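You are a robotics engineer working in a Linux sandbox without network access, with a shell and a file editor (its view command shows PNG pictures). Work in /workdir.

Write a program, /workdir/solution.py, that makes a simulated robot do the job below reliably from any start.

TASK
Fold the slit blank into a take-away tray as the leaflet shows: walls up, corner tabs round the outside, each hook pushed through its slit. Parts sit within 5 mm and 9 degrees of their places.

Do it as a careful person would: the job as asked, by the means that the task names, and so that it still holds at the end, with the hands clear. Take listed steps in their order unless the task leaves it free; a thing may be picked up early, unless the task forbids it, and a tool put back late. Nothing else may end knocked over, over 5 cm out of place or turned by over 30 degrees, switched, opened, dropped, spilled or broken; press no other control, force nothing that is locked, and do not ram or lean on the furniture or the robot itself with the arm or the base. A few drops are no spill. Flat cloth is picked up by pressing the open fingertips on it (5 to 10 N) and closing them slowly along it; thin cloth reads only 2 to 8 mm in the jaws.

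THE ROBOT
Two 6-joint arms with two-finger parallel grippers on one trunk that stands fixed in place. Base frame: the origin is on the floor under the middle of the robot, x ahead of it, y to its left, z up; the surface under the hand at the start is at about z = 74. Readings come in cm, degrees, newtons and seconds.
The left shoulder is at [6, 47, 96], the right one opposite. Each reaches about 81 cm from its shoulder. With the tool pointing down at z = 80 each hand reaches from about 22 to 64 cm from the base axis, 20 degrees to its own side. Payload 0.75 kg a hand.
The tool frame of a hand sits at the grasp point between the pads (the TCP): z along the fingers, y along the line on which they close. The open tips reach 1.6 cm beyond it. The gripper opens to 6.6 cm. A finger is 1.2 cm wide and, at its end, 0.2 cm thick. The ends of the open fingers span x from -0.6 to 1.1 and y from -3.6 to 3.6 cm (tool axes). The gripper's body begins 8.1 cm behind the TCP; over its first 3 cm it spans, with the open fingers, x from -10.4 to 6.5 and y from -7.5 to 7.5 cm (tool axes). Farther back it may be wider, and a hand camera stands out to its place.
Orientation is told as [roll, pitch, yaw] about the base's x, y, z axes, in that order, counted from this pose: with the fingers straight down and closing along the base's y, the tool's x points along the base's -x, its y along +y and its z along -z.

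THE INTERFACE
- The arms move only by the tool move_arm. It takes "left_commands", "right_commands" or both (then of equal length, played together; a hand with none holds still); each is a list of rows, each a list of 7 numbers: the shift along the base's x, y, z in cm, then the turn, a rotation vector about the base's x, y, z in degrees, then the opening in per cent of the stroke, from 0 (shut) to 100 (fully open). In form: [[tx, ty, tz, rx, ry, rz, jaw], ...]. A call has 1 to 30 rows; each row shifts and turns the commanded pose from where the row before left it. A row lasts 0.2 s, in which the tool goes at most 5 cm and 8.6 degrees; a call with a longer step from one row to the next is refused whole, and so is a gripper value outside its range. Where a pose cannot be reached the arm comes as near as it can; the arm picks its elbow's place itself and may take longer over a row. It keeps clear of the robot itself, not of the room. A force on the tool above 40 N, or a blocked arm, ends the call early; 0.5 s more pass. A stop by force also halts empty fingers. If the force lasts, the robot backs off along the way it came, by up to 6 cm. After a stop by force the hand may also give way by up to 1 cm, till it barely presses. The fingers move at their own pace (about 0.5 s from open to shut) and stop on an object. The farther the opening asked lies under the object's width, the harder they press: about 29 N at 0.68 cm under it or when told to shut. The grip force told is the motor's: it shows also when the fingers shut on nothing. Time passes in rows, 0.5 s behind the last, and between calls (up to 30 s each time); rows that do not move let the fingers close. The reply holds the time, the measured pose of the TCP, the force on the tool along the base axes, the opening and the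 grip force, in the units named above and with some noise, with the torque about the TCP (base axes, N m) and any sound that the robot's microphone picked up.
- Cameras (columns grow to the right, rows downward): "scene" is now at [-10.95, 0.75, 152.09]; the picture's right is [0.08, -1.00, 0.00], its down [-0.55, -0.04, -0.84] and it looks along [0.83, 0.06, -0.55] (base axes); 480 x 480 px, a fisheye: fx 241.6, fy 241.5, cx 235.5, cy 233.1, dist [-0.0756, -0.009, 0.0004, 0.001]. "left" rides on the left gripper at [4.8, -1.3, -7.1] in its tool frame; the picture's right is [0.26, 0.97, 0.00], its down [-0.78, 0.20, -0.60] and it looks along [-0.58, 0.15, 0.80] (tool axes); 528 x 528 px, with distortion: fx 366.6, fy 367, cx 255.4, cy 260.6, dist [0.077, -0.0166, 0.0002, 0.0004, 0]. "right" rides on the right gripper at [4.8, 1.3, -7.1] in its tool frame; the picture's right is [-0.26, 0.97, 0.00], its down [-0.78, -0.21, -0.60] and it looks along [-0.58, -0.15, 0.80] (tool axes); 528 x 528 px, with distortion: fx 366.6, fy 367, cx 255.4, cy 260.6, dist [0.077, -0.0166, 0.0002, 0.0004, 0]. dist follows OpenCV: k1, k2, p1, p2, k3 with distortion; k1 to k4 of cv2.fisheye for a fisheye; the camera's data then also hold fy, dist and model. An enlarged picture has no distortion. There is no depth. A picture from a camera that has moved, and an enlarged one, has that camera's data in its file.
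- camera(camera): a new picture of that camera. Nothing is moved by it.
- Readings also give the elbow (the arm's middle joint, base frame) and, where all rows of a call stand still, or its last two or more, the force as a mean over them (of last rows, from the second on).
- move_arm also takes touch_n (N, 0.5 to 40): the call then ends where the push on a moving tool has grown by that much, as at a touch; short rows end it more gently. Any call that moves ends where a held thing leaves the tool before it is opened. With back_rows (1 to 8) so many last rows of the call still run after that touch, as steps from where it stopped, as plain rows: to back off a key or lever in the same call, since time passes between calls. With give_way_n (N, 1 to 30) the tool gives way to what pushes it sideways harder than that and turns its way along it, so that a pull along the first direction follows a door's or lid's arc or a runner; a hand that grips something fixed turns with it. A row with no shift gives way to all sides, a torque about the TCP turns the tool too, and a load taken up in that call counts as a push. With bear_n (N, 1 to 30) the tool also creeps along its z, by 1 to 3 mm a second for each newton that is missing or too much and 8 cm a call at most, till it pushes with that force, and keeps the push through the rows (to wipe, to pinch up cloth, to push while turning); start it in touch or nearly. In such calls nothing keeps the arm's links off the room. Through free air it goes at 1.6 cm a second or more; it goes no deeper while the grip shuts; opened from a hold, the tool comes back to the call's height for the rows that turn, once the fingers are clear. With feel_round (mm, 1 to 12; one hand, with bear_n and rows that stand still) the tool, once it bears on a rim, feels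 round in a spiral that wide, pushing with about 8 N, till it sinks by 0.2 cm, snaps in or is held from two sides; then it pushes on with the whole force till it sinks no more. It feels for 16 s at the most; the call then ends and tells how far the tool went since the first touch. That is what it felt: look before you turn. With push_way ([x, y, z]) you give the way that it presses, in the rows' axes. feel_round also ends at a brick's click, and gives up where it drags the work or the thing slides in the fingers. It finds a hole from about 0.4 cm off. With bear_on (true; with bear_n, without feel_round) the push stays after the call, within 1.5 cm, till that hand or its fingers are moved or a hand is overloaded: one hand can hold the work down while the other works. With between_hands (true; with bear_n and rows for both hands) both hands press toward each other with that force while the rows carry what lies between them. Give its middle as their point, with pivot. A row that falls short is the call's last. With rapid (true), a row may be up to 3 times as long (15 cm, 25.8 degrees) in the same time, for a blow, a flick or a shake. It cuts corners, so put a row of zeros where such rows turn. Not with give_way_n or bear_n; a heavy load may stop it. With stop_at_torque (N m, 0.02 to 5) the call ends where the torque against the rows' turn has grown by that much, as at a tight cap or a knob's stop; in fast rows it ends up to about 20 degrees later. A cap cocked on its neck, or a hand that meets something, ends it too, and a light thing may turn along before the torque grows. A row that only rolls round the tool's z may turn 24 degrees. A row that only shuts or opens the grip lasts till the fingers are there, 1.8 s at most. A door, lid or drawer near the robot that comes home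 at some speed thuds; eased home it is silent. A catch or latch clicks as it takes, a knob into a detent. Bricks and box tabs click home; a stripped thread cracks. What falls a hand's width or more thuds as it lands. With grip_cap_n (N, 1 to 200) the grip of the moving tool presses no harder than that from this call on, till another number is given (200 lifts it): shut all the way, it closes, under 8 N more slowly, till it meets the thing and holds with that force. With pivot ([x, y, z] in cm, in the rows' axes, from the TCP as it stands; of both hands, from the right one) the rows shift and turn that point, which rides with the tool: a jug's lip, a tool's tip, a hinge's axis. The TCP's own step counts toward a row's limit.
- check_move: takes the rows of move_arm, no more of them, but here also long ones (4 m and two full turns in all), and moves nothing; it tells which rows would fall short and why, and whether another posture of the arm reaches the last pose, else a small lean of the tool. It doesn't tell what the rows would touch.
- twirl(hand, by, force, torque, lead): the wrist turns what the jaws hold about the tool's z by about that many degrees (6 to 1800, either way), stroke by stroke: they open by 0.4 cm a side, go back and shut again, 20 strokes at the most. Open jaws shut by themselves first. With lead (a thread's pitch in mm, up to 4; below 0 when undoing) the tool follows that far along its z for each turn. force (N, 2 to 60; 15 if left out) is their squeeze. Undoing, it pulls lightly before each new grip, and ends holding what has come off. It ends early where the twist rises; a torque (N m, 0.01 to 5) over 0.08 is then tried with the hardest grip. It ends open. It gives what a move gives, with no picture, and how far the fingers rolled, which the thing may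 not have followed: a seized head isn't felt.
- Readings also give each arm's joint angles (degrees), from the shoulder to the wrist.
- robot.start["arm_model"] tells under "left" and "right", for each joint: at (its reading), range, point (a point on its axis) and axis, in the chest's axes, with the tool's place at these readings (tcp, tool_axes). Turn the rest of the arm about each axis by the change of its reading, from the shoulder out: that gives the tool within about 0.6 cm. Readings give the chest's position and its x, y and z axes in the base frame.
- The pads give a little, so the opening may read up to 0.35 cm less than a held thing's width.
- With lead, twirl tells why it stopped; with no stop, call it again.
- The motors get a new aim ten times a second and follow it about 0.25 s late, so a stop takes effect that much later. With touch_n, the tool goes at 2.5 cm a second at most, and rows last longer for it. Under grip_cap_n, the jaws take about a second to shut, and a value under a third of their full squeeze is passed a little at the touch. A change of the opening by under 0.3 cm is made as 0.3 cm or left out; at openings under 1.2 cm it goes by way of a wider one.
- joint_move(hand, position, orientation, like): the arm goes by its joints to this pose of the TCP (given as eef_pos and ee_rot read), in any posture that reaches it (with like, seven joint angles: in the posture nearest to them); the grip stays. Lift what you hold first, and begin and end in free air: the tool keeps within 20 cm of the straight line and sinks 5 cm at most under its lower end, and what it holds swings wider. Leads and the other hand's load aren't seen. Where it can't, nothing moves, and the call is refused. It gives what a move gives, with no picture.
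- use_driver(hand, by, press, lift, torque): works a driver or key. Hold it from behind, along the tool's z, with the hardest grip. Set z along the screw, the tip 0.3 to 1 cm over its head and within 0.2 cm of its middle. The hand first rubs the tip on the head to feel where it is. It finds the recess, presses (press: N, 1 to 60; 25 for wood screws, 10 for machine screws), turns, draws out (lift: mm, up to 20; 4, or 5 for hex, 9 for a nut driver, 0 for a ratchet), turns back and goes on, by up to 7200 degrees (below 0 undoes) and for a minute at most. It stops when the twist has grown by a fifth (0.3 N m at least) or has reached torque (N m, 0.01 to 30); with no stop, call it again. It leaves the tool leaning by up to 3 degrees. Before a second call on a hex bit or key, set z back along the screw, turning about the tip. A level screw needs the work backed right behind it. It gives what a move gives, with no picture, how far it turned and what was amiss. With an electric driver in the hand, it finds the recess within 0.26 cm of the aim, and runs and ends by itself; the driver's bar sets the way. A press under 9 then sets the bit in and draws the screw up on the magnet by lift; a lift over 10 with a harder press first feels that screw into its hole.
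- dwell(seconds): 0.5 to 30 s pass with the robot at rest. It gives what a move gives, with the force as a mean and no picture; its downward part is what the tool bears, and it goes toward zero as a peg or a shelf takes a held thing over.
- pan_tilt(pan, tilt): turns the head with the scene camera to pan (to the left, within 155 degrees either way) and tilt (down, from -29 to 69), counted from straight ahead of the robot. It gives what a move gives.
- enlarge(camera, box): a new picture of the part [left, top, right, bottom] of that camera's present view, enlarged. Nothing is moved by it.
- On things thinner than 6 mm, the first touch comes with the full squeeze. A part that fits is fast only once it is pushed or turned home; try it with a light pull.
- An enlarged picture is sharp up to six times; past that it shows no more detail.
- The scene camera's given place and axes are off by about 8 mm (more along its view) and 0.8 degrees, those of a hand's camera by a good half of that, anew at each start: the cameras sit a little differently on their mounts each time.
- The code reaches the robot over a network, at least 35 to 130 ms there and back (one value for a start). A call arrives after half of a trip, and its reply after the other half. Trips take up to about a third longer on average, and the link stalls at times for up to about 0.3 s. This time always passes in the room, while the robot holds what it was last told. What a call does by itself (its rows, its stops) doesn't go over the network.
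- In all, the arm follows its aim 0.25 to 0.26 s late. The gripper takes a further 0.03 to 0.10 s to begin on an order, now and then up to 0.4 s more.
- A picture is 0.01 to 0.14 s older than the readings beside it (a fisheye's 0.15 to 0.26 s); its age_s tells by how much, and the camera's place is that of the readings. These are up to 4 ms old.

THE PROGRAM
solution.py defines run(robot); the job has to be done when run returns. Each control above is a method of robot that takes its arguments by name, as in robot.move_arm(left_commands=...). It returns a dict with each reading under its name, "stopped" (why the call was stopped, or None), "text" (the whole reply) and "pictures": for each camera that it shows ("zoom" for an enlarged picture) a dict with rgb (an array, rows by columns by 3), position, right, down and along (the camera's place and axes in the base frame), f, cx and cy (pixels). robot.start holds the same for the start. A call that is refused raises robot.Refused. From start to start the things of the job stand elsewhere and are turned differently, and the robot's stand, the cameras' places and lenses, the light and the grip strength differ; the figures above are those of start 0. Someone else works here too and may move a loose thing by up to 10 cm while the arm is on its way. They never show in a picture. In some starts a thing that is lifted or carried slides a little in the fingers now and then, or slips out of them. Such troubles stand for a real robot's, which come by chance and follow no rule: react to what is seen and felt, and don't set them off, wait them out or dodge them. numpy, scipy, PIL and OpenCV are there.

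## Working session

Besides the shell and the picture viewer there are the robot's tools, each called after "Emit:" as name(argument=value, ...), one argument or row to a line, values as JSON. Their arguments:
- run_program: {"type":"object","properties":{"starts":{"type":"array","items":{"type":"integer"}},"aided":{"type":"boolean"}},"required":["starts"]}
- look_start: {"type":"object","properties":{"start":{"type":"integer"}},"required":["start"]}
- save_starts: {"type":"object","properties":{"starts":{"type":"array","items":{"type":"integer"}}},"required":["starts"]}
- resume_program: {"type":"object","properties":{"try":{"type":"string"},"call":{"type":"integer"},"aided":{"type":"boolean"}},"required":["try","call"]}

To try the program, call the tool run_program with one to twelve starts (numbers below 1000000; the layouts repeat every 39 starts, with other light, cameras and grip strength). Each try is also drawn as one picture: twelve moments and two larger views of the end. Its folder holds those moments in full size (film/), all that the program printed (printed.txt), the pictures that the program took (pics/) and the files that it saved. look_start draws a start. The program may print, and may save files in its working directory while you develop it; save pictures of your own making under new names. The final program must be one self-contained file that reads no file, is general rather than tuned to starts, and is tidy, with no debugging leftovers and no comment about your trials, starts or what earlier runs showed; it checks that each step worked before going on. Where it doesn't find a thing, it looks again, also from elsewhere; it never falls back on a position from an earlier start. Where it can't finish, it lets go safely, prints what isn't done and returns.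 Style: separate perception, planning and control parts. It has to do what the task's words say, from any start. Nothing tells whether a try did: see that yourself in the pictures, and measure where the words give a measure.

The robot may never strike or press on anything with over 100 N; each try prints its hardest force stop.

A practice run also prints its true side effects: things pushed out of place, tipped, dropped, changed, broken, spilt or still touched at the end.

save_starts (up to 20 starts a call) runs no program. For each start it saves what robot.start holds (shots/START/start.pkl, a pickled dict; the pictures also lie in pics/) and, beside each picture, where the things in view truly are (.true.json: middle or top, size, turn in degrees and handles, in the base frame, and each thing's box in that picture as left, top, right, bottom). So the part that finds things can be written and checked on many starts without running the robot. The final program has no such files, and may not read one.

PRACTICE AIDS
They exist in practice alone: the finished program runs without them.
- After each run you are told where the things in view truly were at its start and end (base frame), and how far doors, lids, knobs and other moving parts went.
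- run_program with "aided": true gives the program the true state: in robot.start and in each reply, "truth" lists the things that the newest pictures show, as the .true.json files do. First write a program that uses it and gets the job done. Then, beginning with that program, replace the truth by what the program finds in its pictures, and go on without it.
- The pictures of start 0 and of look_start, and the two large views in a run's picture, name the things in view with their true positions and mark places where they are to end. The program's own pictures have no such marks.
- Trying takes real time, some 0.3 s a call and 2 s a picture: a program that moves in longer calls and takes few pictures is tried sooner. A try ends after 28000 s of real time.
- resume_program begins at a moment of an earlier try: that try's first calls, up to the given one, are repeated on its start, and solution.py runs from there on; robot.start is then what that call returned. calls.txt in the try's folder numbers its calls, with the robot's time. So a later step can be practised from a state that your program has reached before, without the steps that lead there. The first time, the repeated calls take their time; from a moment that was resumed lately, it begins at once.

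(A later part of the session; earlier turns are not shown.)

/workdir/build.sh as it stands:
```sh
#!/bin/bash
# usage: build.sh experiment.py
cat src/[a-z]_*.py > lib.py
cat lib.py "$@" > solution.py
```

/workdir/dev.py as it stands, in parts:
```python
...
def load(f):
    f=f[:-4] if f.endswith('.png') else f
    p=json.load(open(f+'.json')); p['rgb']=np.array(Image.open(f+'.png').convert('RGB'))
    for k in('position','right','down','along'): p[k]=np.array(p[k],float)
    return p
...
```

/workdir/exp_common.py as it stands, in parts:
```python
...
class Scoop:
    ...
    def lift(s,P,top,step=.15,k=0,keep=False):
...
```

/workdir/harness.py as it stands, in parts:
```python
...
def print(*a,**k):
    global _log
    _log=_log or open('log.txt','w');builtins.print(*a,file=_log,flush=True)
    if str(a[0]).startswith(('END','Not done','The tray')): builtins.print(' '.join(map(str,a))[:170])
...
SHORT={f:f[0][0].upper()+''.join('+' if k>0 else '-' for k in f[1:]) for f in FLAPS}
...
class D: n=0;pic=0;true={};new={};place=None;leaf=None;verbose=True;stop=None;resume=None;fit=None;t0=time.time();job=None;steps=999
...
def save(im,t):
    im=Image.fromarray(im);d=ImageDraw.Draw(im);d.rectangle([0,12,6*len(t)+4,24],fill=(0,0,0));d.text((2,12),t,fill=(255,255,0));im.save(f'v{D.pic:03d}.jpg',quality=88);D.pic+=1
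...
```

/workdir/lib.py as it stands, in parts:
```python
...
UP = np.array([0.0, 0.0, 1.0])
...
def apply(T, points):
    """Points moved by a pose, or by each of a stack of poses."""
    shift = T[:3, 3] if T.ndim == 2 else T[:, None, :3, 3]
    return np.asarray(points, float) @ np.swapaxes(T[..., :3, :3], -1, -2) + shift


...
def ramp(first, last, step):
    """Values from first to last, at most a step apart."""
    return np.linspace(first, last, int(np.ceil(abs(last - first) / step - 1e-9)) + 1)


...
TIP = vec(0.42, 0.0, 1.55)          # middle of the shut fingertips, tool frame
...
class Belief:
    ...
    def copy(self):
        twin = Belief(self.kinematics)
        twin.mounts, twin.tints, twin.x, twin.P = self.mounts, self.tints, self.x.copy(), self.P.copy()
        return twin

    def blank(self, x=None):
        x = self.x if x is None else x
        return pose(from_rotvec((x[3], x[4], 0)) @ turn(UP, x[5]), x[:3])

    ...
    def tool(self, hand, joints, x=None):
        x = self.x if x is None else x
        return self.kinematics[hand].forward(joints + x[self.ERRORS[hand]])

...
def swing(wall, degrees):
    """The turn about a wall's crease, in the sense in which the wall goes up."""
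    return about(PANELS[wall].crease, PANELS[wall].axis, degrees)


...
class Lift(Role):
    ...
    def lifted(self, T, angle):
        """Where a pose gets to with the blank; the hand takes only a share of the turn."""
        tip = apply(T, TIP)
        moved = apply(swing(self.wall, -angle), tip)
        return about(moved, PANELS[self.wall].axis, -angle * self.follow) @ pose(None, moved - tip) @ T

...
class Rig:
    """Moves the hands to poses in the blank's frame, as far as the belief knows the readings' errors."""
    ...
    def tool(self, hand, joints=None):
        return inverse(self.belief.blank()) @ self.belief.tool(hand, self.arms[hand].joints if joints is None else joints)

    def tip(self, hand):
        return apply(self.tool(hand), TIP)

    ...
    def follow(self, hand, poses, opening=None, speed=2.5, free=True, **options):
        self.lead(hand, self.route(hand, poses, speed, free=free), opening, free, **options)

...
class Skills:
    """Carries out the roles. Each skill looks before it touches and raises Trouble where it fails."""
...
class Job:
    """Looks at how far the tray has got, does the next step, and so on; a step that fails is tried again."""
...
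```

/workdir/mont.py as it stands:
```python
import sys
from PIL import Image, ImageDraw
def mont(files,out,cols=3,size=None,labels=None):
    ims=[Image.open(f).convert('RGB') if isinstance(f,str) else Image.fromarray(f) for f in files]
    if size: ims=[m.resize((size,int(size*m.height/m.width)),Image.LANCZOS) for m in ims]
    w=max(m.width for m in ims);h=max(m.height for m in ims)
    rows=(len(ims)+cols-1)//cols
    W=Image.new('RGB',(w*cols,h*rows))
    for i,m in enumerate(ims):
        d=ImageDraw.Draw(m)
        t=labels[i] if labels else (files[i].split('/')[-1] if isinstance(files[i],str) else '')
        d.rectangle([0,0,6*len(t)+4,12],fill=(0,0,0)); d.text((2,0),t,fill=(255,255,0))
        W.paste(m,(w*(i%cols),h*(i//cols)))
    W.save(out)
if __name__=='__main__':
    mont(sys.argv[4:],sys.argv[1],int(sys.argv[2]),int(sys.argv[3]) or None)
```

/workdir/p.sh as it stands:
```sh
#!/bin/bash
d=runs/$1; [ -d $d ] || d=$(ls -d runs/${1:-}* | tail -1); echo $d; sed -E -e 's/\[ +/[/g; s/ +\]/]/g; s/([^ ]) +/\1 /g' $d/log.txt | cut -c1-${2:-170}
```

Emit:
resume_program(
  try="064_start39",
  call=131,
)

```text
start 39: the program ran to its end; ended at 210 s after 9 calls; force stops 0; side effects: hooked tray right is still touched; picture: runs/066_start39/film.png
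truly, at the start (base frame, cm): slit tray blank middle [37.1, 12.6, 74.1], turned -69.0 degrees; slit tray blank back left hook middle [42.3, 35.0, 74.1], turned to 0.0 degrees (shut 90.0, open 0.0); slit tray blank back left corner tab middle [43.1, 32.9, 74.1], turned to 0.0 degrees (shut 90.0, open 0.0); slit tray blank front right corner tab middle [31.1, -7.8, 74.1], turned to 0.0 degrees (shut 90.0, open 0.0); slit tray blank right end wall middle [43.2, -3.2, 74.1], turned to 0.0 degrees (shut 90.0, open 0.0); slit tray blank left end wall middle [31.0, 28.4, 74.1], turned to 0.0 degrees (shut 90.0, open 0.0); slit tray blank front right hook middle [31.9, -9.8, 74.1], turned to 0.0 degrees (shut 90.0, open 0.0); slit tray blank front side wall middle [25.2, 8.0, 74.1], turned to 0.0 degrees (shut 90.0, open 0.0); slit tray blank back right corner tab middle [55.2, 1.5, 74.1], turned to 0.0 degrees (shut 90.0, open 0.0); slit tray blank back right hook middle [56.0, -0.5, 74.1], turned to 0.0 degrees (shut 90.0, open 0.0); slit tray blank back side wall middle [49.0, 17.2, 74.1], turned to 0.0 degrees (shut 90.0, open 0.0); tray leaflet middle [66.5, 14.8, 87.3], turned -75.0 degrees
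truly, at the end (base frame, cm): slit tray blank middle [38.6, -6.2, 74.1], turned -83.0 degrees; slit tray blank right end wall middle [40.6, -22.5, 75.4], turned to 41.7 degrees (shut 90.0, open 0.0); slit tray blank front right corner tab middle [27.8, -24.3, 74.9], turned to 29.5 degrees (shut 90.0, open 0.0); slit tray blank back right hook middle [53.7, -23.0, 75.9], turned to -0.0 degrees (shut 90.0, open 0.0); slit tray blank back right corner tab middle [53.5, -21.1, 74.9], turned to 29.4 degrees (shut 90.0, open 0.0); slit tray blank front side wall middle [25.9, -7.7, 74.1], turned to 0.3 degrees (shut 90.0, open 0.0); slit tray blank back side wall middle [51.3, -4.6, 74.1], turned to 0.3 degrees (shut 90.0, open 0.0); slit tray blank left end wall middle [36.6, 10.6, 74.1], turned to 0.9 degrees (shut 90.0, open 0.0); slit tray blank front left corner tab middle [23.7, 8.9, 74.1], turned to 0.3 degrees (shut 90.0, open 0.0); slit tray blank back left hook middle [49.1, 14.3, 74.2], turned to -0.0 degrees (shut 90.0, open 0.0); slit tray blank back left corner tab middle [49.4, 12.1, 74.1], turned to 0.5 degrees (shut 90.0, open 0.0); tray leaflet middle [66.5, 14.8, 87.3], turned -75.0 degrees
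truly, parts that move: slit tray blank back left hook turns from 90 (shut) to 0 (open) degrees: 0 at the start, 0 to 0 on the way, -0 at the end; slit tray blank back left corner tab turns from 90 (shut) to 0 (open) degrees: 0 at the start, 0 to 0.5 on the way, 0.5 at the end; slit tray blank front right corner tab turns from 90 (shut) to 0 (open) degrees: 0 at the start, 0 to 29.6 on the way, 29.5 at the end; slit tray blank right end wall turns from 90 (shut) to 0 (open) degrees: 0 at the start, 0 to 72 on the way, 41.7 at the end; slit tray blank left end wall turns from 90 (shut) to 0 (open) degrees: 0 at the start, 0 to 0.9 on the way, 0.9 at the end; slit tray blank front right hook turns from 90 (shut) to 0 (open) degrees: 0 at the start, 0 to 0 on the way, 0 at the end; slit tray blank front side wall turns from 90 (shut) to 0 (open) degrees: 0 at the start, 0 to 0.3 on the way, 0.3 at the end; slit tray blank back right corner tab turns from 90 (shut) to 0 (open) degrees: 0 at the start, 0 to 29.6 on the way, 29.4 at the end
start 199.9 0.61 5.0 [36.6, -24.09, 77.31] [-6.5, -7.1, 7.3] None
grip 200.7 0.61 5.0 [36.6, -24.09, 77.31] [-5.3, -5.2, 6.9] None
dwell 201.7 0.61 4.9 [36.6, -24.09, 77.31] [-6.1, -5.3, 6.2] None
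dwell 202.8 0.61 4.9 [36.6, -24.08, 77.31] [-5.4, -6.0, 6.0] None
dwell 203.9 0.61 5.2 [36.6, -24.08, 77.31] [-5.0, -5.0, 6.5] None
grip 204.7 0.61 5.0 [36.6, -24.08, 77.31] [-5.6, -4.7, 6.4] None
grip 206.3 0.61 5.9 [36.6, -24.08, 77.31] [-6.2, -5.4, 6.5] None
grip200 207.1 0.61 5.5 [36.6, -24.08, 77.31] [-6.1, -5.8, 6.6] None
open 208.5 1.41 0.0 [36.55, -24.11, 77.31] [-0.4, 0.6, 0.7] None
grip 209.5 0.97 25.4 [36.58, -24.07, 77.35] [-0.5, -0.8, 3.7] None
```

```bash
cd /workdir && cat > solution.py <<'E'
def run(robot):
    r=robot.start
    def p(t,r):
        print(t,r['time'],r['right_opening'],r['right_gripper_force'],r['right_wrist_force'],r.get('stopped'));return r
    for d in (-.2,-.05,.05,.15,.35):
        w=r['right_opening']
        p('open%+.2f'%d,robot.move_arm(right_commands=[[0,0,0,0,0,0,(w+d)/.066]]))
        r=p('grip',robot.move_arm(right_commands=[[0,0,0,0,0,0,0]]))
        if r['right_gripper_force']>18: break
E
```

```text
(no output)
```

Emit:
resume_program(
  try="064_start39",
  call=131,
)

```text
start 39: the program ran to its end; ended at 219 s after 8 calls; force stops 0; side effects: hooked tray right is still touched; picture: runs/067_start39/film.png
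truly, at the start (base frame, cm): slit tray blank middle [37.1, 12.6, 74.1], turned -69.0 degrees; slit tray blank back left hook middle [42.3, 35.0, 74.1], turned to 0.0 degrees (shut 90.0, open 0.0); slit tray blank back left corner tab middle [43.1, 32.9, 74.1], turned to 0.0 degrees (shut 90.0, open 0.0); slit tray blank front right corner tab middle [31.1, -7.8, 74.1], turned to 0.0 degrees (shut 90.0, open 0.0); slit tray blank right end wall middle [43.2, -3.2, 74.1], turned to 0.0 degrees (shut 90.0, open 0.0); slit tray blank left end wall middle [31.0, 28.4, 74.1], turned to 0.0 degrees (shut 90.0, open 0.0); slit tray blank front right hook middle [31.9, -9.8, 74.1], turned to 0.0 degrees (shut 90.0, open 0.0); slit tray blank front side wall middle [25.2, 8.0, 74.1], turned to 0.0 degrees (shut 90.0, open 0.0); slit tray blank back right corner tab middle [55.2, 1.5, 74.1], turned to 0.0 degrees (shut 90.0, open 0.0); slit tray blank back right hook middle [56.0, -0.5, 74.1], turned to 0.0 degrees (shut 90.0, open 0.0); slit tray blank back side wall middle [49.0, 17.2, 74.1], turned to 0.0 degrees (shut 90.0, open 0.0); tray leaflet middle [66.5, 14.8, 87.3], turned -75.0 degrees
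truly, at the end (base frame, cm): slit tray blank middle [38.8, -8.3, 74.1], turned -82.0 degrees; slit tray blank right end wall middle [40.8, -23.2, 76.0], turned to 89.4 degrees (shut 90.0, open 0.0); slit tray blank front right corner tab middle [28.2, -26.5, 74.9], turned to 29.5 degrees (shut 90.0, open 0.0); slit tray blank back right corner tab middle [53.9, -23.0, 74.9], turned to 29.5 degrees (shut 90.0, open 0.0); slit tray blank front side wall middle [26.2, -10.0, 74.1], turned to 0.3 degrees (shut 90.0, open 0.0); slit tray blank back right hook middle [54.1, -24.9, 76.0], turned to -0.0 degrees (shut 90.0, open 0.0); slit tray blank back side wall middle [51.5, -6.6, 74.1], turned to 0.3 degrees (shut 90.0, open 0.0); slit tray blank left end wall middle [36.5, 8.5, 74.1], turned to 0.9 degrees (shut 90.0, open 0.0); slit tray blank front left corner tab middle [23.8, 6.6, 74.1], turned to 0.3 degrees (shut 90.0, open 0.0); slit tray blank back left hook middle [49.1, 12.3, 74.1], turned to -0.0 degrees (shut 90.0, open 0.0); slit tray blank back left corner tab middle [49.4, 10.1, 74.1], turned to 0.3 degrees (shut 90.0, open 0.0); tray leaflet middle [66.5, 14.8, 87.3], turned -75.0 degrees
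truly, parts that move: slit tray blank back left hook turns from 90 (shut) to 0 (open) degrees: 0 at the start, 0 to 0 on the way, -0 at the end; slit tray blank back left corner tab turns from 90 (shut) to 0 (open) degrees: 0 at the start, 0 to 0.3 on the way, 0.3 at the end; slit tray blank front right corner tab turns from 90 (shut) to 0 (open) degrees: 0 at the start, 0 to 29.6 on the way, 29.5 at the end; slit tray blank right end wall turns from 90 (shut) to 0 (open) degrees: 0 at the start, 0 to 89.4 on the way, 89.4 at the end; slit tray blank left end wall turns from 90 (shut) to 0 (open) degrees: 0 at the start, 0 to 0.9 on the way, 0.9 at the end; slit tray blank front right hook turns from 90 (shut) to 0 (open) degrees: 0 at the start, 0 to 0 on the way, 0 at the end; slit tray blank front side wall turns from 90 (shut) to 0 (open) degrees: 0 at the start, 0 to 0.3 on the way, 0.3 at the end; slit tray blank back right corner tab turns from 90 (shut) to 0 (open) degrees: 0 at the start, 0 to 29.6 on the way, 29.5 at the end
open-0.20 201.5 0.48 2.6 [-3.6, -2.7, -0.1] stopped in row 1 (right hand): the held thing left the tool; the commanded pose is now the measured one
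grip 207.1 0.48 2.8 [-3.8, -2.2, 0.9] None
open-0.05 208.8 0.48 3.4 [-0.9, -1.1, -1.0] None
grip 214.3 0.48 3.6 [-1.4, -1.8, -0.3] None
open+0.05 215.8 0.55 1.0 [3.6, 1.3, -0.5] None
grip 216.6 0.17 12.1 [-1.3, -0.7, 1.5] None
open+0.15 217.9 0.42 2.8 [-0.9, -0.2, 0.3] None
grip 218.9 0.13 24.9 [-0.9, -1.1, 0.0] None
```

```bash
cd /workdir && for d in runs/06[0-4]_*; do [ -f $d/log.txt ] && echo "$d: $(grep -hE -A14 '== .*Pinch' $d/log.txt | grep -E 'landed|pinched|CUT|Trying|Pinch' | sed -E 's/ +/ /g; s/== \[[0-9]+\] crease the [a-z]+ end wall m[-0-9.]+ ([a-z]+).*/|\1/; s/CUT [0-9]+ stopped in row ([0-9]+).*/cut\1/; s/Trying again.*/FAIL/; s/landed//; s/pinched//' | tr '\n' ' ')"; done; ls runs/064_start47 runs/064_start47/film | head -30 | tr '\n' ' '; sed -n 110,160p src/a_geom.py
```

```text
runs/060_start18: |right   [ 0.01 0.05 -0.23] w3.21   w2.82 
runs/060_start2: |left   [-0.01 0.02 -0.19] w3.20   w2.81  cut17 FAIL 
runs/061_start2: 
runs/062_start0: |right   [-0.03 -0.01 -0.19] w3.21   w2.81 
runs/062_start1: |left   [ 0.03 0.13 -0.16] w3.21   w2.81  cut26 FAIL |left   [ 0.05 -0.11 -0.17] w3.21   w2.81 
runs/062_start14: |right   [-0.03 0.09 -0.17] w3.20   w2.81 
runs/062_start15: |left   [ 0.04 -0.02 -0.21] w3.19   w2.81  cut15 
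runs/062_start17: |left   [ 0.05 -0.09 -0.21] w3.21   w2.81 
runs/062_start24: |left   [ 0.02 0.02 -0.2 ] w3.20   w2.79 
runs/062_start26: |right   [ 0.03 0.04 -0.23] w3.20   w2.81  cut19 FAIL |right   [-0.05 -0.02 -0.24] w3.20   w2.81 
runs/062_start28: |right   [ 0.2 -0.11 -0.22] w3.21   w2.81 
runs/062_start3: |left   [ 0.04 0.27 -0.04] w3.22   w2.76  cut5 FAIL |left   [ 0.05 0.03 -0.2 ] w3.20   w2.81 
runs/062_start31: |right   [-0.02 -0.12 -0.26] w3.20   w2.81  cut17 
runs/062_start5: |right   [-0.05 0.01 -0.19] w3.20   w2.79  cut17 
runs/062_start7: |left   [-0.02 -0.06 -0.25] w3.19   w2.81 
runs/064_start39: |left   [-0.09 -0.05 -0.22] w3.21   w2.79  cut17 
runs/064_start40: |left   [-0.06 -0.04 -0.21] w3.19   w2.82 
runs/064_start43: |right   [ 0.04 -0.03 -0.22] w3.19   w2.81 
runs/064_start44: |left   [-0.02 0. -0.22] w3.20   w2.81 
runs/064_start45: |left   [ 0.02 0.02 -0.16] w3.20   w2.79 
runs/064_start46: |left   [ 0.02 0.03 -0.24] w3.20   w2.80 
runs/064_start47: |left   [-0.02 0.24 -0.01] w3.17   w2.77 FAIL |left   [ 0.03 0.06 -0.15] w3.20   w2.81  cut28 FAIL |left   [-0.04 0.03 -0.16] w3.20   w2.81 FAIL |left   [ 0.02 0. -0.19] w3.20   w2.81  cut20 FAIL |left   [-0.04 0.01 -0.17] w3.20   w2.81 FAIL |left   [-0.04 0.06 -0.19] w3.20   w2.81 FAIL |left   [-0.01 0.04 -0.18] w3.20   w2.81 FAIL 
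runs/064_start48: |left   [ 0.21 0.07 -0.2 ] w3.19   w2.82  cut17 
runs/064_start54: |left   [ 0.08 0.03 -0.22] w3.21   w2.79 
runs/064_start56: |left   [ 0.03 0.03 -0.22] w3.19   w2.81  cut21 FAIL |left   [-0.01 0.27 -0.05] w3.19   w2.76  cut4 FAIL |left   [-0.04 -0.04 -0.22] w3.19   w2.81 
runs/064_start63: |right   [ 0.01 -0.01 -0.11] w3.19   w2.80  cut7 FAIL |right   [ 0.12 -0.03 -0.12] w3.19   w2.80 FAIL |right   [-0. -0.07 -0.11] w3.19   w2.80  cut17 
runs/064_start67: |right   [ 0.1 -0.1 -0.22] w3.20   w2.82 
runs/064_start47: calls.txt ck100.pkl ck146.pkl ck180.pkl ck215.pkl ck246.pkl ck274.pkl ck291.pkl ck308.pkl ck325.pkl ck342.pkl ck359.pkl ck376.pkl ck393.pkl ck58.pkl ck6.pkl f000.pkl f001.pkl f002.pkl f003.pkl f004.pkl f005.pkl f006.pkl f007.pkl f008.pkl f009.pkl f010.pkl f011.pkl f012.pkl     T[..., 1, 0], T[..., 0, 1] = sin(heading), -sin(heading)
    T[..., 0, 3], T[..., 1, 3], T[..., 2, 3] = x, y, TABLE
    T[..., 2, 2] = T[..., 3, 3] = 1
    return T


def wrap(degrees, period=360.0):
    return (degrees + period / 2) % period - period / 2


# ---------------------------------------------------------------- the robot's build

TOOL_DOWN = np.diag([-1.0, 1.0, -1.0])
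STROKE, JAW_STEP = 6.6, 0.34       # the jaws make no smaller change of their opening
TIP = vec(0.42, 0.0, 1.55)          # middle of the shut fingertips, tool frame
TIP_HALF_WIDTH, TIP_THICKNESS = 0.5, 0.16
PAD_SLOPE, BACK_SLOPE = 0.094, 0.433    # how a finger's inner and outer face recede above its tip
EDGE_SLOPE = {1: 0.2, -1: 0.35}         # how it widens toward the camera and away from it
PLATE_FRONT, PLATE_BOTTOM, PLATE_TOP = 18.0, 78.0, 83.3     # the plate that carries the arms


def other(hand):
    return HANDS[hand == "left"]


def finger_section(opening, side, height):
    """The four corners of one finger at this height above its tip (tool frame)."""
    return np.array([TIP + vec(k * (TIP_HALF_WIDTH + EDGE_SLOPE[k] * height), side * (opening / 2 + y), -height)
                     for k in (1, -1) for y in (PAD_SLOPE * min(height, 3), TIP_THICKNESS + BACK_SLOPE * height)])


def hand_balls(hand, opening):
    """Balls (x, y, z and radius, tool frame) that cover a hand above its fingertips."""
    balls = [(0, 0, -10.5, 2.7), (0, 0, -15, 3), (0, 0, -20, 3.1), (-5, 0, -11.8, 2),
             (5.4, 1.45 if hand == "right" else -1.45, -8, 1.3)]
    for k in (1, -1):
        balls += [(-8.9, 0.9 * k, -11.2, 2.3), (0, 3.4 * k, -8.8, 1.8), (0.6, 6.3 * k, -8.4, 1.35),
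                  (-0.6, 6.3 * k, -8.4, 1.35), (0.2, k * (opening / 2 + 0.6), -1.5, 1.0),
                  (0.9, k * (opening / 2 + 1.6), -5, 1.3), (-1.2, k * (opening / 2 + 1.6), -5, 1.3)]
    return np.array(balls, float)


def read_pose(reply, hand):
    R = Rotation.from_euler("xyz", reply[hand + "_ee_rot"], degrees=True).as_matrix()
    return pose(R @ TOOL_DOWN, reply[hand + "_eef_pos"])


class Kinematics:
    """One arm: waist, shoulder, elbow and a three-joint wrist."""
    UPPER, OFFSET, FOREARM, HAND = 30.0, 6.0, 30.0, 20.0
    FLANGE = np.array([[0.0, 0, 1], [0, 1, 0], [-1, 0, 0]])
```

```bash
cd /workdir && cat src/b_blank.py | head -60; cat v.sh; ./v.sh 064_start47 4 400 7 16
```

```text
# ---------------------------------------------------------------- the blank
# Its own frame: x along the long side, y along the short side, z up from the table.

CARD = 0.16
END_CREASE, SIDE_CREASE, TAB_CREASE, HOOK_CREASE = 15.05, 10.9, 15.31, 18.51
WALL, END_HALF_WIDTH, HOOK_LENGTH, HOOK_MIDDLE = 3.79, 10.8, 1.1, 12.9
SLIT = (16.05, 18.09, 7.33, 8.02)
CORNERS = ((1, 1), (1, -1), (-1, 1), (-1, -1))


class Panel:
    """A flat piece of the blank, hinged to its parent; rings keep the card on their left."""

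    def __init__(self, parent, crease, outward, rings, cut):
        self.parent, self.outward = parent, vec(*outward, 0)
        self.crease = vec(*crease, CARD / 2)
        self.axis = np.cross(self.outward, UP)
        self.rings = [np.array(ring, float) for ring in rings]
        self.cut = [(np.array(a, float), np.array(b, float)) for line in cut for a, b in zip(line, line[1:])]
        self.root = (self.rings[0][-1], self.rings[0][0])
        self.rims = [np.array([(*(a + share * (b - a)), CARD / 2) for a, b in zip(ring, np.roll(ring, -1, axis=0))
                               for share in ramp(0, 1, 2.0 / np.linalg.norm(b - a))[:-1]]) for ring in self.rings]
        cells = [ramp(low, high, 1.9) for low, high in zip(self.rings[0].min(axis=0), self.rings[0].max(axis=0))]
        self.patches = grid(*[(cuts[1:] + cuts[:-1]) / 2 for cuts in cells], [CARD / 2])
        self.patch_area = np.prod([cuts[1] - cuts[0] for cuts in cells])


def build_panels():
    def mirrored(line, sx, sy):
        line = [(sx * x, sy * y) for x, y in line]
        return line if sx * sy > 0 else line[::-1]

    e, s, t, h = END_CREASE, SIDE_CREASE, TAB_CREASE, HOOK_CREASE
    end_top, side_top = e + WALL, s + WALL
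    half_end = [(end_top, END_HALF_WIDTH - 0.38), (end_top - 0.38, END_HALF_WIDTH), (e, END_HALF_WIDTH)]
    end = mirrored(half_end, 1, -1) + half_end
    x0, x1, y0, y1 = SLIT
    slit = [(x0, y0), (x0, y1), (x1, y1), (x1, y0)]
    notch = [(1.27 * np.cos(a), side_top - 1.27 * np.sin(a)) for a in np.linspace(0, np.pi, 7)]
    rim = [(t, side_top)] + notch + [(-t, side_top)]
    tab_low = [(t, 11.18), (17.77, 11.42), (h, 12.06)]
    tab_high = [(h, 13.7), (17.77, 14.46), (t, 14.58)]
    hook = [(h, 12.06), (h + HOOK_LENGTH, 12.49), (h + HOOK_LENGTH, 13.3), (h, 13.7)]

    panels = {"base": Panel(None, (0, 0), (1, 0), [[(e, -s), (e, s), (-e, s), (-e, -s)]], [])}
    for k in (1, -1):
        rings = [mirrored(end, k, 1), mirrored(slit, k, 1), mirrored(slit, k, -1)]
        panels["end", k] = Panel("base", (k * e, 0), (k, 0), rings, rings[:1] + [ring + ring[:1] for ring in rings[1:]])
    for k in (1, -1):
        panels["side", k] = Panel("base", (0, k * s), (0, k), [mirrored([(e, s)] + rim + [(-e, s)], 1, k)],
                                  [mirrored(rim, 1, k)])
    for sx, sy in CORNERS:
        panels["tab", sx, sy] = Panel(("side", sy), (sx * t, sy * HOOK_MIDDLE), (sx, 0),
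                                      [mirrored(tab_low + tab_high, sx, sy)],
                                      [mirrored(tab_low, sx, sy), mirrored(tab_high, sx, sy)])
    for sx, sy in CORNERS:
        line = mirrored(hook, sx, sy)
        panels["hook", sx, sy] = Panel(("tab", sx, sy), (sx * h, sy * HOOK_MIDDLE), (sx, 0), [line], [line])
#!/bin/bash
# usage: v.sh rundir cols size [first last]
d=$(ls -d runs/$1* | tail -1); f=$(ls $d/v*.jpg | sed -n "${4:-1},${5:-999}p"); python3 mont.py m0.png $2 $3 $f
```

View /workdir/m0.png

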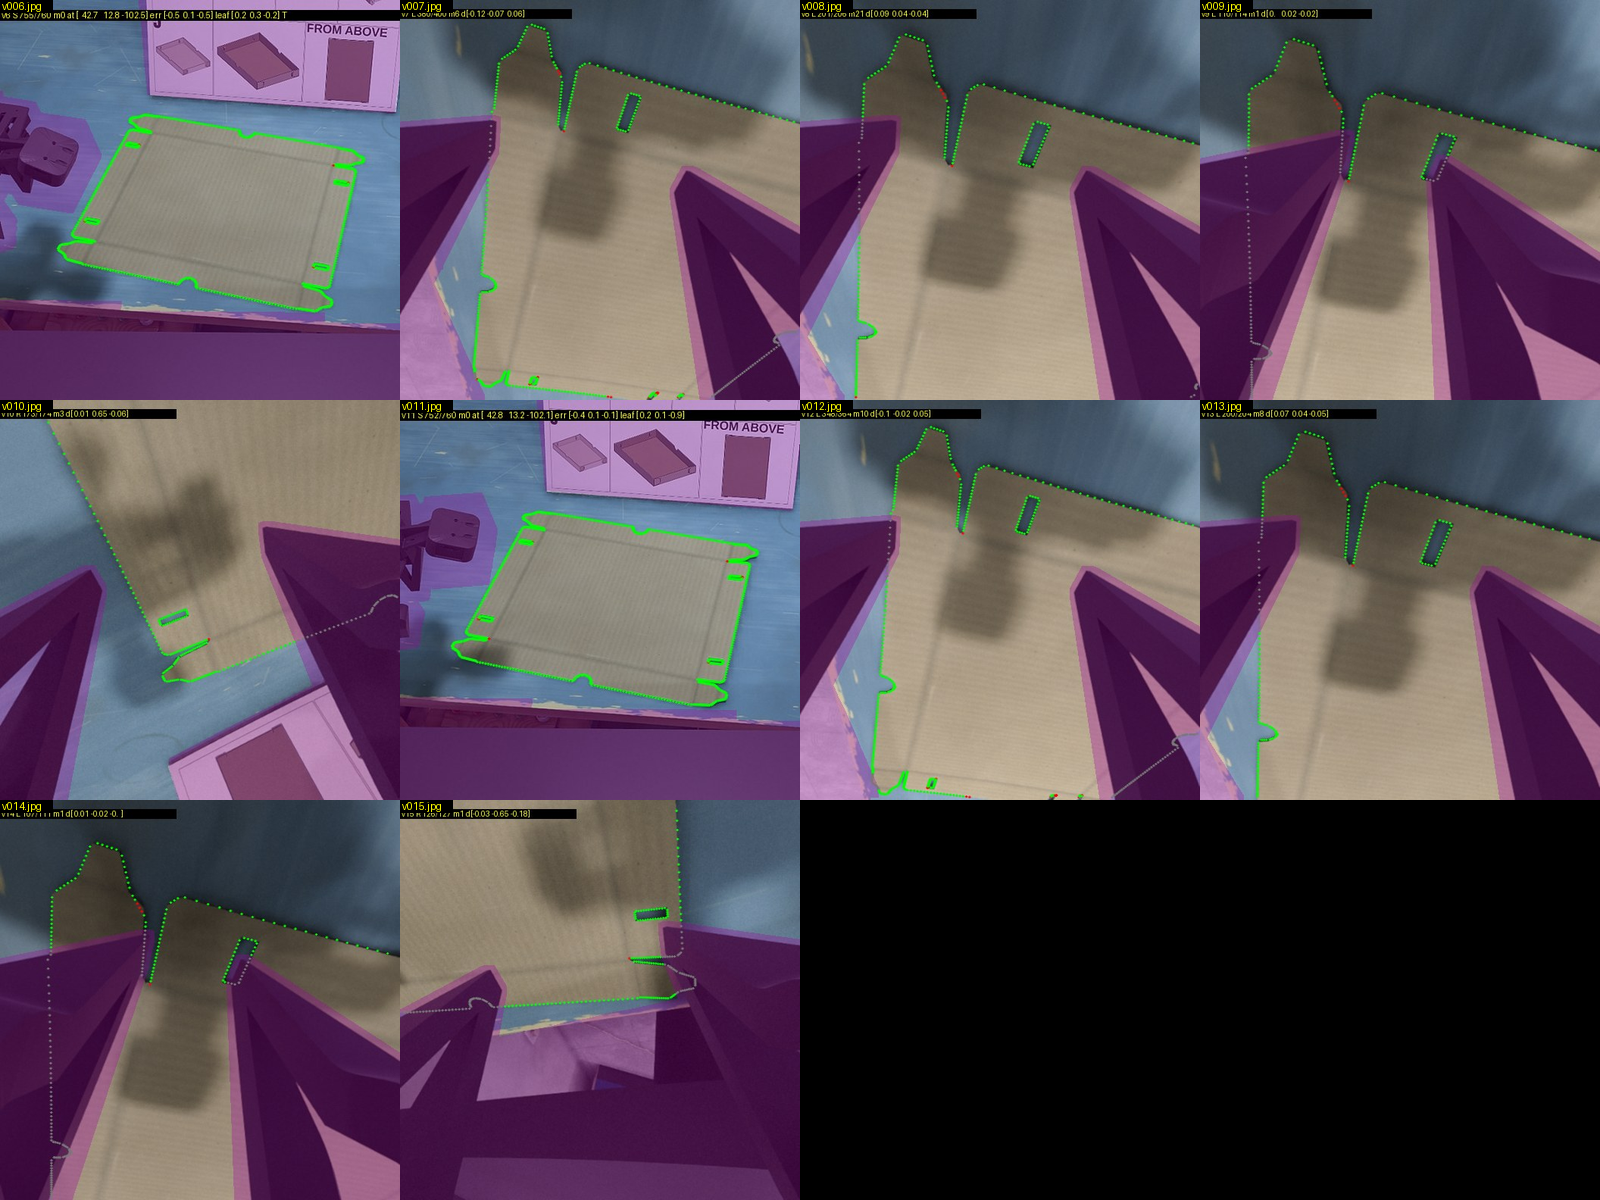

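View /workdir/runs/064_start47/film.png

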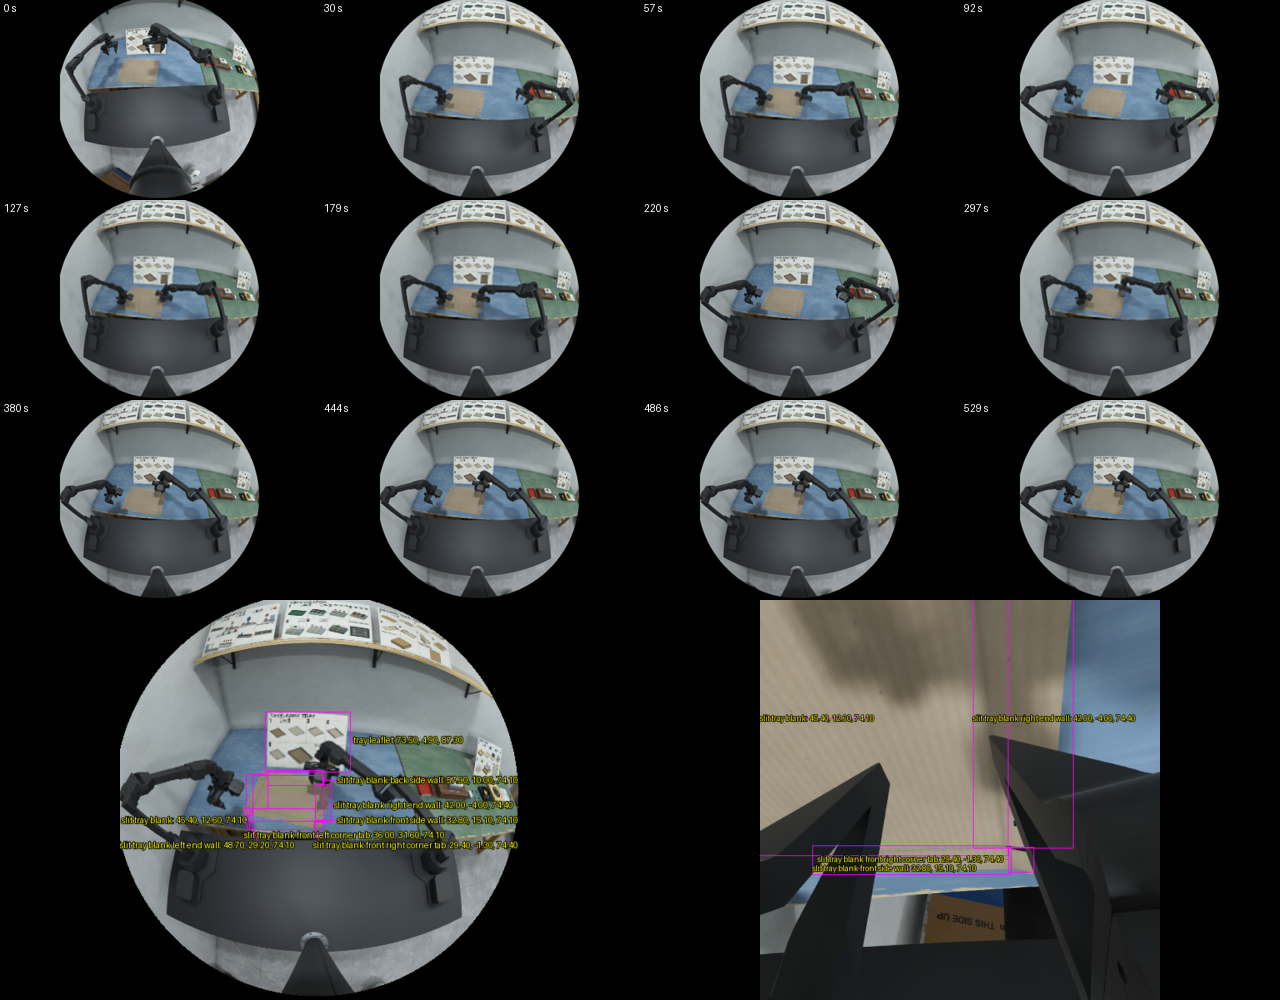

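```bash
cd /workdir && cp -r src old/src_064 && cat > opt.py <<'E'
D.resume=('064_start47',58);D.steps=1
CAP=4
_grip=Rig.grip
def grip(s,hand,opening,**o):
    if o.get('grip_cap_n')==4: o['grip_cap_n']=CAP
    _grip(s,hand,opening,**o)
Rig.grip=grip
def crease(self, hand, lift, pin):
    rig, wall = self.rig, lift.wall
    rig.arms[hand].goal, T = rig.arms[hand].joints.copy(), rig.tool(hand)
    A=np.r_[0.2, 0.4, 0.7, ramp(1, lift.top, 1.5)]
    def show(a):
        arm=rig.arms[hand];R=swing(wall,-a)[:3,:3]
        e=R.T@(rig.tip(hand)-apply(lift.lifted(T,a),TIP));f=R.T@self.belief.blank()[:3,:3].T@arm.force
        t='a%.0f w%.2f g%.1f e%s f%s'%(a,arm.opening,D.reply[hand+'_gripper_force'],e,f.round(0));print(t)
        r=rig.robot.enlarge(camera=hand,box=[130,90,400,360]);save(r['pictures']['zoom']['rgb'],t);print('     ',D.place,{SHORT[k]:round(v) for k,v in D.new.items()})
    show(0)
    for k in range(0,len(A),6):
        rig.follow(hand, [lift.lifted(T, a) for a in A[k:k+6]],free=False, force=0.7 * UP,loose=True)
        show(A[k:k+6][-1])
        if rig.arms[hand].opening<2.5: break
    raise Halt
Skills.crease=crease
Job.clear_hands=lambda *a:None
E
./build.sh harness.py opt.py
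```

```text
(no output)
```

Emit:
resume_program(
  try="064_start47",
  call=58,
  aided=true,
)

```text
start 47: the program ran to its end; ended at 137 s after 47 calls; force stops 0; side effects: hooked tray left is still touched; hooked tray right is still touched; picture: runs/068_start47/film.png
truly, at the start (base frame, cm): slit tray blank middle [42.9, 13.2, 74.1], turned -101.0 degrees; slit tray blank left end wall middle [46.1, 29.9, 74.1], turned to 0.0 degrees (shut 90.0, open 0.0); slit tray blank front left corner tab middle [33.4, 32.2, 74.1], turned to 0.0 degrees (shut 90.0, open 0.0); slit tray blank back left hook middle [59.2, 29.5, 74.1], turned to 0.0 degrees (shut 90.0, open 0.0); slit tray blank back left corner tab middle [58.8, 27.3, 74.1], turned to 0.0 degrees (shut 90.0, open 0.0); slit tray blank right end wall middle [39.7, -3.4, 74.1], turned to 0.0 degrees (shut 90.0, open 0.0); slit tray blank front right corner tab middle [27.0, -0.8, 74.1], turned to 0.0 degrees (shut 90.0, open 0.0); slit tray blank front side wall middle [30.4, 15.7, 74.1], turned to 0.0 degrees (shut 90.0, open 0.0); slit tray blank back side wall middle [55.5, 10.8, 74.1], turned to 0.0 degrees (shut 90.0, open 0.0); slit tray blank back right corner tab middle [52.4, -5.7, 74.1], turned to 0.0 degrees (shut 90.0, open 0.0); slit tray blank back right hook middle [52.0, -7.9, 74.1], turned to 0.0 degrees (shut 90.0, open 0.0); tray leaflet middle [73.5, 4.9, 87.3], turned -95.0 degrees
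truly, at the end (base frame, cm): slit tray blank middle [41.5, 6.2, 86.9], turned -101.0 degrees; slit tray blank right end wall middle [39.6, -3.7, 74.2], turned to 53.8 degrees (shut 90.0, open 0.0); slit tray blank front left hook middle [30.9, 18.9, 102.8], turned to -0.0 degrees (shut 90.0, open 0.0); slit tray blank front left corner tab middle [30.6, 17.8, 101.0], turned to 0.0 degrees (shut 90.0, open 0.0); slit tray blank left end wall middle [43.3, 15.3, 101.1], turned to 0.5 degrees (shut 90.0, open 0.0); slit tray blank front right corner tab middle [26.9, -1.0, 74.1], turned to 57.1 degrees (shut 90.0, open 0.0); slit tray blank front right hook middle [26.5, -3.1, 74.1], turned to -0.0 degrees (shut 90.0, open 0.0); slit tray blank front side wall middle [29.0, 8.7, 86.9], turned to 0.4 degrees (shut 90.0, open 0.0); slit tray blank back side wall middle [54.1, 3.7, 86.9], turned to 0.4 degrees (shut 90.0, open 0.0); tray leaflet middle [73.5, 4.9, 87.3], turned -95.0 degrees
truly, parts that move: slit tray blank left end wall turns from 90 (shut) to 0 (open) degrees: 0 at the start, -1.4 to 0.5 on the way, 0.5 at the end; slit tray blank front left corner tab turns from 90 (shut) to 0 (open) degrees: 0 at the start, 0 to 0 on the way, 0 at the end; slit tray blank back left hook turns from 90 (shut) to 0 (open) degrees: 0 at the start, 0 to 0 on the way, 0 at the end; slit tray blank back left corner tab turns from 90 (shut) to 0 (open) degrees: 0 at the start, 0 to 0.2 on the way, 0.2 at the end; slit tray blank right end wall turns from 90 (shut) to 0 (open) degrees: 0 at the start, 0 to 53.8 on the way, 53.8 at the end; slit tray blank front right corner tab turns from 90 (shut) to 0 (open) degrees: 0 at the start, 0 to 57.1 on the way, 57.1 at the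 end; slit tray blank front side wall turns from 90 (shut) to 0 (open) degrees: 0 at the start, 0 to 0.4 on the way, 0.4 at the end; slit tray blank back side wall turns from 90 (shut) to 0 (open) degrees: 0 at the start, 0 to 0.4 on the way, 0.4 at the end
END calls 105 pics 13 271s E+=54 E-=0 S+=0 S-=0 T++=0 T+-=57 T-+=0 T--=0 H++=-0 H+-=-0 H-+=0 H--=-0
```

```bash
cd /workdir && ./p.sh 068 150; ./v.sh 068 4 400 6 13
```

```text
runs/068_start47
    v0 S 755/760 m0 at [42.7 12.8 -102.5] err [-0.5 0.1 -0.5] leaf [73.8 5.2 -95.2] T++=2/0
== [58] crease the right end wall m3.7 left Pinch0.00^58/0.3 Pin0.00 (167s)
    v1 L 365/384 m8 d[-0.11 -0.06 0.06] 
    v2 L 203/207 m8 d[0.09 0.01 -0.04] 
    v3 L 108/116 m0 d[-0. 0.03 -0.03] 
    landed [-0.01 -0.01 -0.18] w3.20
    pinched w2.81
    v4 R 177/179 m0 d[0.07 0. 0.04] 
a0 w2.81 g4.9 e[0. 0. 0.] f[-0. -3. 3.]
      [43.2 12.7 -102. 0. 0.] {'E+': 0, 'T--': 0, 'H--': 0, 'E-': 0, 'T+-': 0, 'H+-': 0, 'S-': 0, 'S+': 0}
a4 w2.81 g5.4 e[0.05 0.04 -0.02] f[1. -1. -8.]
      [43.2 12.7 -102. 1.1 4.] {'E+': 4, 'T--': 0, 'H--': 0, 'E-': -1, 'T+-': 4, 'H+-': 0, 'S-': 0, 'S+': 0}
a13 w2.81 g5.5 e[0.15 0.07 0.11] f[2. 2. -8.]
      [43.1 12.3 -102. 3.6 14.] {'E+': 13, 'T--': 0, 'H--': 0, 'E-': -1, 'T+-': 14, 'H+-': 0, 'S-': 0, 'S+': 0}
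a22 w2.81 g5.1 e[0.23 0.14 0.21] f[4. 4. -7.]
      [42.9 11.6 -102. 5.9 23.] {'E+': 21, 'T--': 0, 'H--': 0, 'E-': -1, 'T+-': 23, 'H+-': 0, 'S-': 0, 'S+': 0}
a31 w2.81 g4.5 e[0.3 0.18 0.21] f[7. 5. -5.]
      [42.6 10.6 -102. 8. 32.] {'E+': 30, 'T--': 0, 'H--': 0, 'E-': 0, 'T+-': 32, 'H+-': 0, 'S-': 0, 'S+': 0}
a40 w2.81 g4.9 e[0.3 0.04 0.19] f[1. -6. -7.]
      [42.2 9.3 -102. 9.9 40.] {'E+': 38, 'T--': 0, 'H--': 0, 'E-': 0, 'T+-': 40, 'H+-': 0, 'S-': 0, 'S+': 0}
a49 w2.81 g4.8 e[0.26 0.14 -0.01] f[2. -5. -8.]
      [41.9 7.8 -101. 11.5 49.] {'E+': 46, 'H--': 0, 'T--': 0, 'E-': 0, 'T+-': 49, 'H+-': 0, 'S-': 0, 'S+': 0}
a58 w2.81 g4.6 e[0.2 0.25 -0.29] f[3. -6. -11.]
      [41.5 6.2 -101. 12.8 57.] {'E+': 54, 'H--': 0, 'T--': 0, 'E-': 0, 'T+-': 57, 'H+-': 0, 'S-': 0, 'S+': 0}
halted
{'dwell': 11, 'cameras': 0, 'enlarges': 1, 'move_arm': 83, 'cameral': 2, 'camerar': 0, 'enlargel': 6} cpu 3
END calls 105 pics 13 271s E+=54 E-=0 S+=0 S-=0 T++=0 T+-=57 T-+=0 T--=0 H++=-0 H+-=-0 H-+=0 H--=-0
```

View /workdir/m0.png

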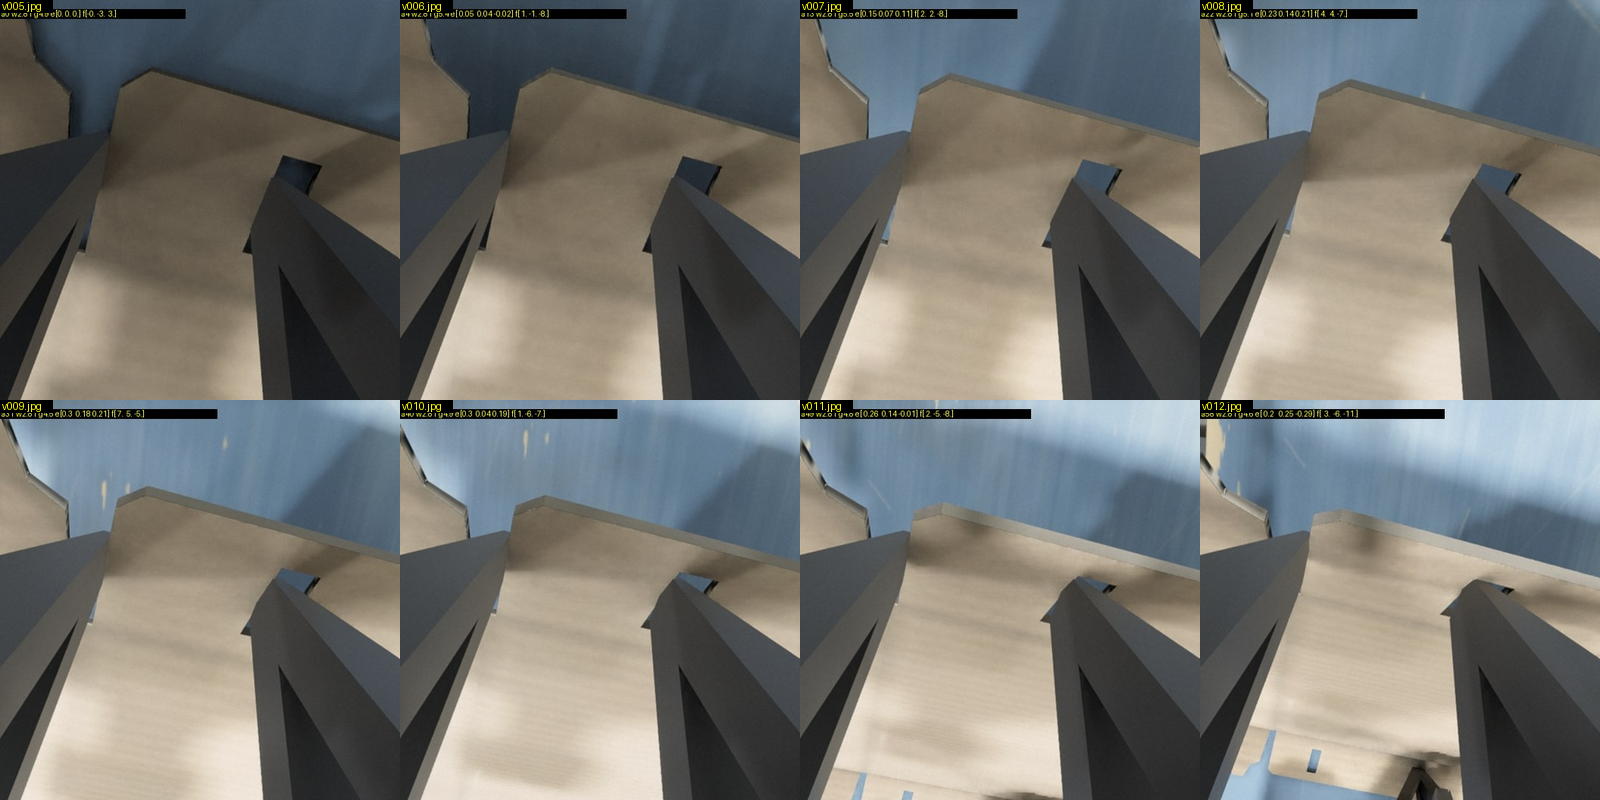

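```bash
cd /workdir && sed -n 160,219p src/a_geom.py; grep REACH runs/064_start47/log.txt; sed -n '196,216p' runs/064_start47/calls.txt | tr '\n' ';'; python3 - <<'E'
import pickle,numpy as np
np.set_printoptions(precision=1,suppress=True)
for v in (4,10,15,21,22,26,27,31):
    f=pickle.load(open('/workdir/runs/064_start47/f%03d.pkl'%v,'rb'));print(v,f['call'],f['joints']['right'])
E
```

```text
    FLANGE = np.array([[0.0, 0, 1], [0, 1, 0], [-1, 0, 0]])

    def __init__(self, start, hand):
        model = start["arm_model"][hand]
        self.shoulder = vec(*model["point"][1]) + vec(0, 0, round(start["chest position"][2], 1))
        self.sense = np.sign(model["axis"][0][2])
        self.limits = np.delete(np.array(model["range"]), 2, axis=0)

    def chain(self, q):
        """Tool pose, and a point and the axis of each joint."""
        x, y = vec(1, 0, 0), vec(0, 1, 0)
        waist = turn(UP, self.sense * q[0])
        upper = waist @ turn(y, q[1])
        elbow = self.shoulder + upper @ vec(self.OFFSET, 0, self.UPPER)
        fore = upper @ turn(y, q[2] - 90)
        wrist = elbow + fore[:, 0] * self.FOREARM
        rolled = fore @ turn(x, self.sense * q[3])
        hand = rolled @ turn(y, q[4])
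        R = hand @ turn(x, self.sense * q[5]) @ self.FLANGE
        points = np.array([self.shoulder, self.shoulder, elbow, wrist, wrist, wrist])
        axes = np.array([self.sense * UP, waist[:, 1], waist[:, 1], self.sense * fore[:, 0],
                         rolled[:, 1], self.sense * hand[:, 0]])
        return pose(R, wrist + R[:, 2] * self.HAND), points, axes

    def forward(self, q):
        return self.chain(q)[0]

    def jacobian(self, q):
        """Shift (cm) and turn (degrees) of the tool for a degree of each joint."""
        T, points, axes = self.chain(q)
        return np.vstack([np.radians(np.cross(axes, T[:3, 3] - points)).T, axes.T])

    def solve_many(self, T):
        """For a stack of tool poses: joint angles with the elbow up, and the wrist's distance from the shoulder."""
        w = T[..., :3, 3] - T[..., :3, 2] * self.HAND - self.shoulder
        upper, reach = np.hypot(self.UPPER, self.OFFSET), np.linalg.norm(w, axis=-1)
        lean = arctan(self.OFFSET, self.UPPER)
        elbow = arccos((reach**2 - upper**2 - self.FOREARM**2) / (2 * upper * self.FOREARM)) + lean
        rise = arccos((reach**2 + upper**2 - self.FOREARM**2) / (2 * upper * reach))
        heading = arctan(w[..., 1], w[..., 0])
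        shoulder = arctan(np.hypot(w[..., 0], w[..., 1]), w[..., 2]) - rise - lean
        dip = shoulder + elbow - 90
        ahead = np.stack([cos(heading) * cos(dip), sin(heading) * cos(dip), -sin(dip)], axis=-1)
        aside = np.stack([-sin(heading), cos(heading), 0 * dip], axis=-1)
        W = np.stack([ahead, aside, np.cross(ahead, aside)], axis=-2) @ T[..., :3, :3] @ self.FLANGE.T
        roll, spin = arctan(W[..., 1, 0], -W[..., 2, 0]), arctan(W[..., 0, 1], W[..., 0, 2])
        s = self.sense
        return np.stack([s * heading, shoulder, elbow, s * roll, arccos(W[..., 0, 0]), s * spin], axis=-1), reach

    def solve(self, T, near=None):
        """Joint angles for one tool pose, or None beyond the arm's length."""
        joints, reach = self.solve_many(T)
        if reach >= np.hypot(self.UPPER, self.OFFSET) + self.FOREARM:
            return None
        if near is None:
            return joints
        options = [joints, joints * vec(1, 1, 1, 1, -1, 1) + vec(0, 0, 0, 180, 0, 180)]
        for q in options:
            q[[3, 5]] = near[[3, 5]] + wrap(q[[3, 5]] - near[[3, 5]])
        return min(options, key=lambda q: np.abs(q - near).sum())
   REACH 212 right hand out of reach, approached as far as the arm can: row 2 (row 2: joint 2 at its end (1 is at the shoulder); short by 1.2 cm and 0.0 degrees)
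196 279.7 s move_arm;197 281.2 s dwell;198 287.8 s move_arm;199 291.2 s move_arm;200 292.2 s dwell;201 292.3 s camera;202 294.9 s move_arm;203 296.0 s move_arm;204 297.0 s move_arm;205 298.2 s move_arm;206 299.4 s move_arm;207 300.6 s move_arm;208 307.2 s move_arm;209 310.2 s move_arm;210 313.7 s dwell;211 316.3 s move_arm;212 317.3 s move_arm;213 318.8 s move_arm;214 320.0 s move_arm;215 321.7 s move_arm;216 322.8 s dwell;4 36 [  51.2   39.2   79.5    9.3   48.2 -123. ]
10 87 [50.  40.7 76.1  7.6 49.9 57.8]
15 121 [  56.5   38.    74.8    5.9   56.4 -115.7]
21 167 [55.4 34.8 82.5  6.  46.4 63. ]
22 183 [ 27.7  -9.7 127.5   0.1  58.3  63.6]
26 201 [  46.4   49.1   55.     7.2   66.1 -125.5]
27 218 [  46.    70.6   17.1    8.5   90.5 -125.2]
31 249 [  45.9   70.5   17.5    8.7   90.3 -125.5]
```

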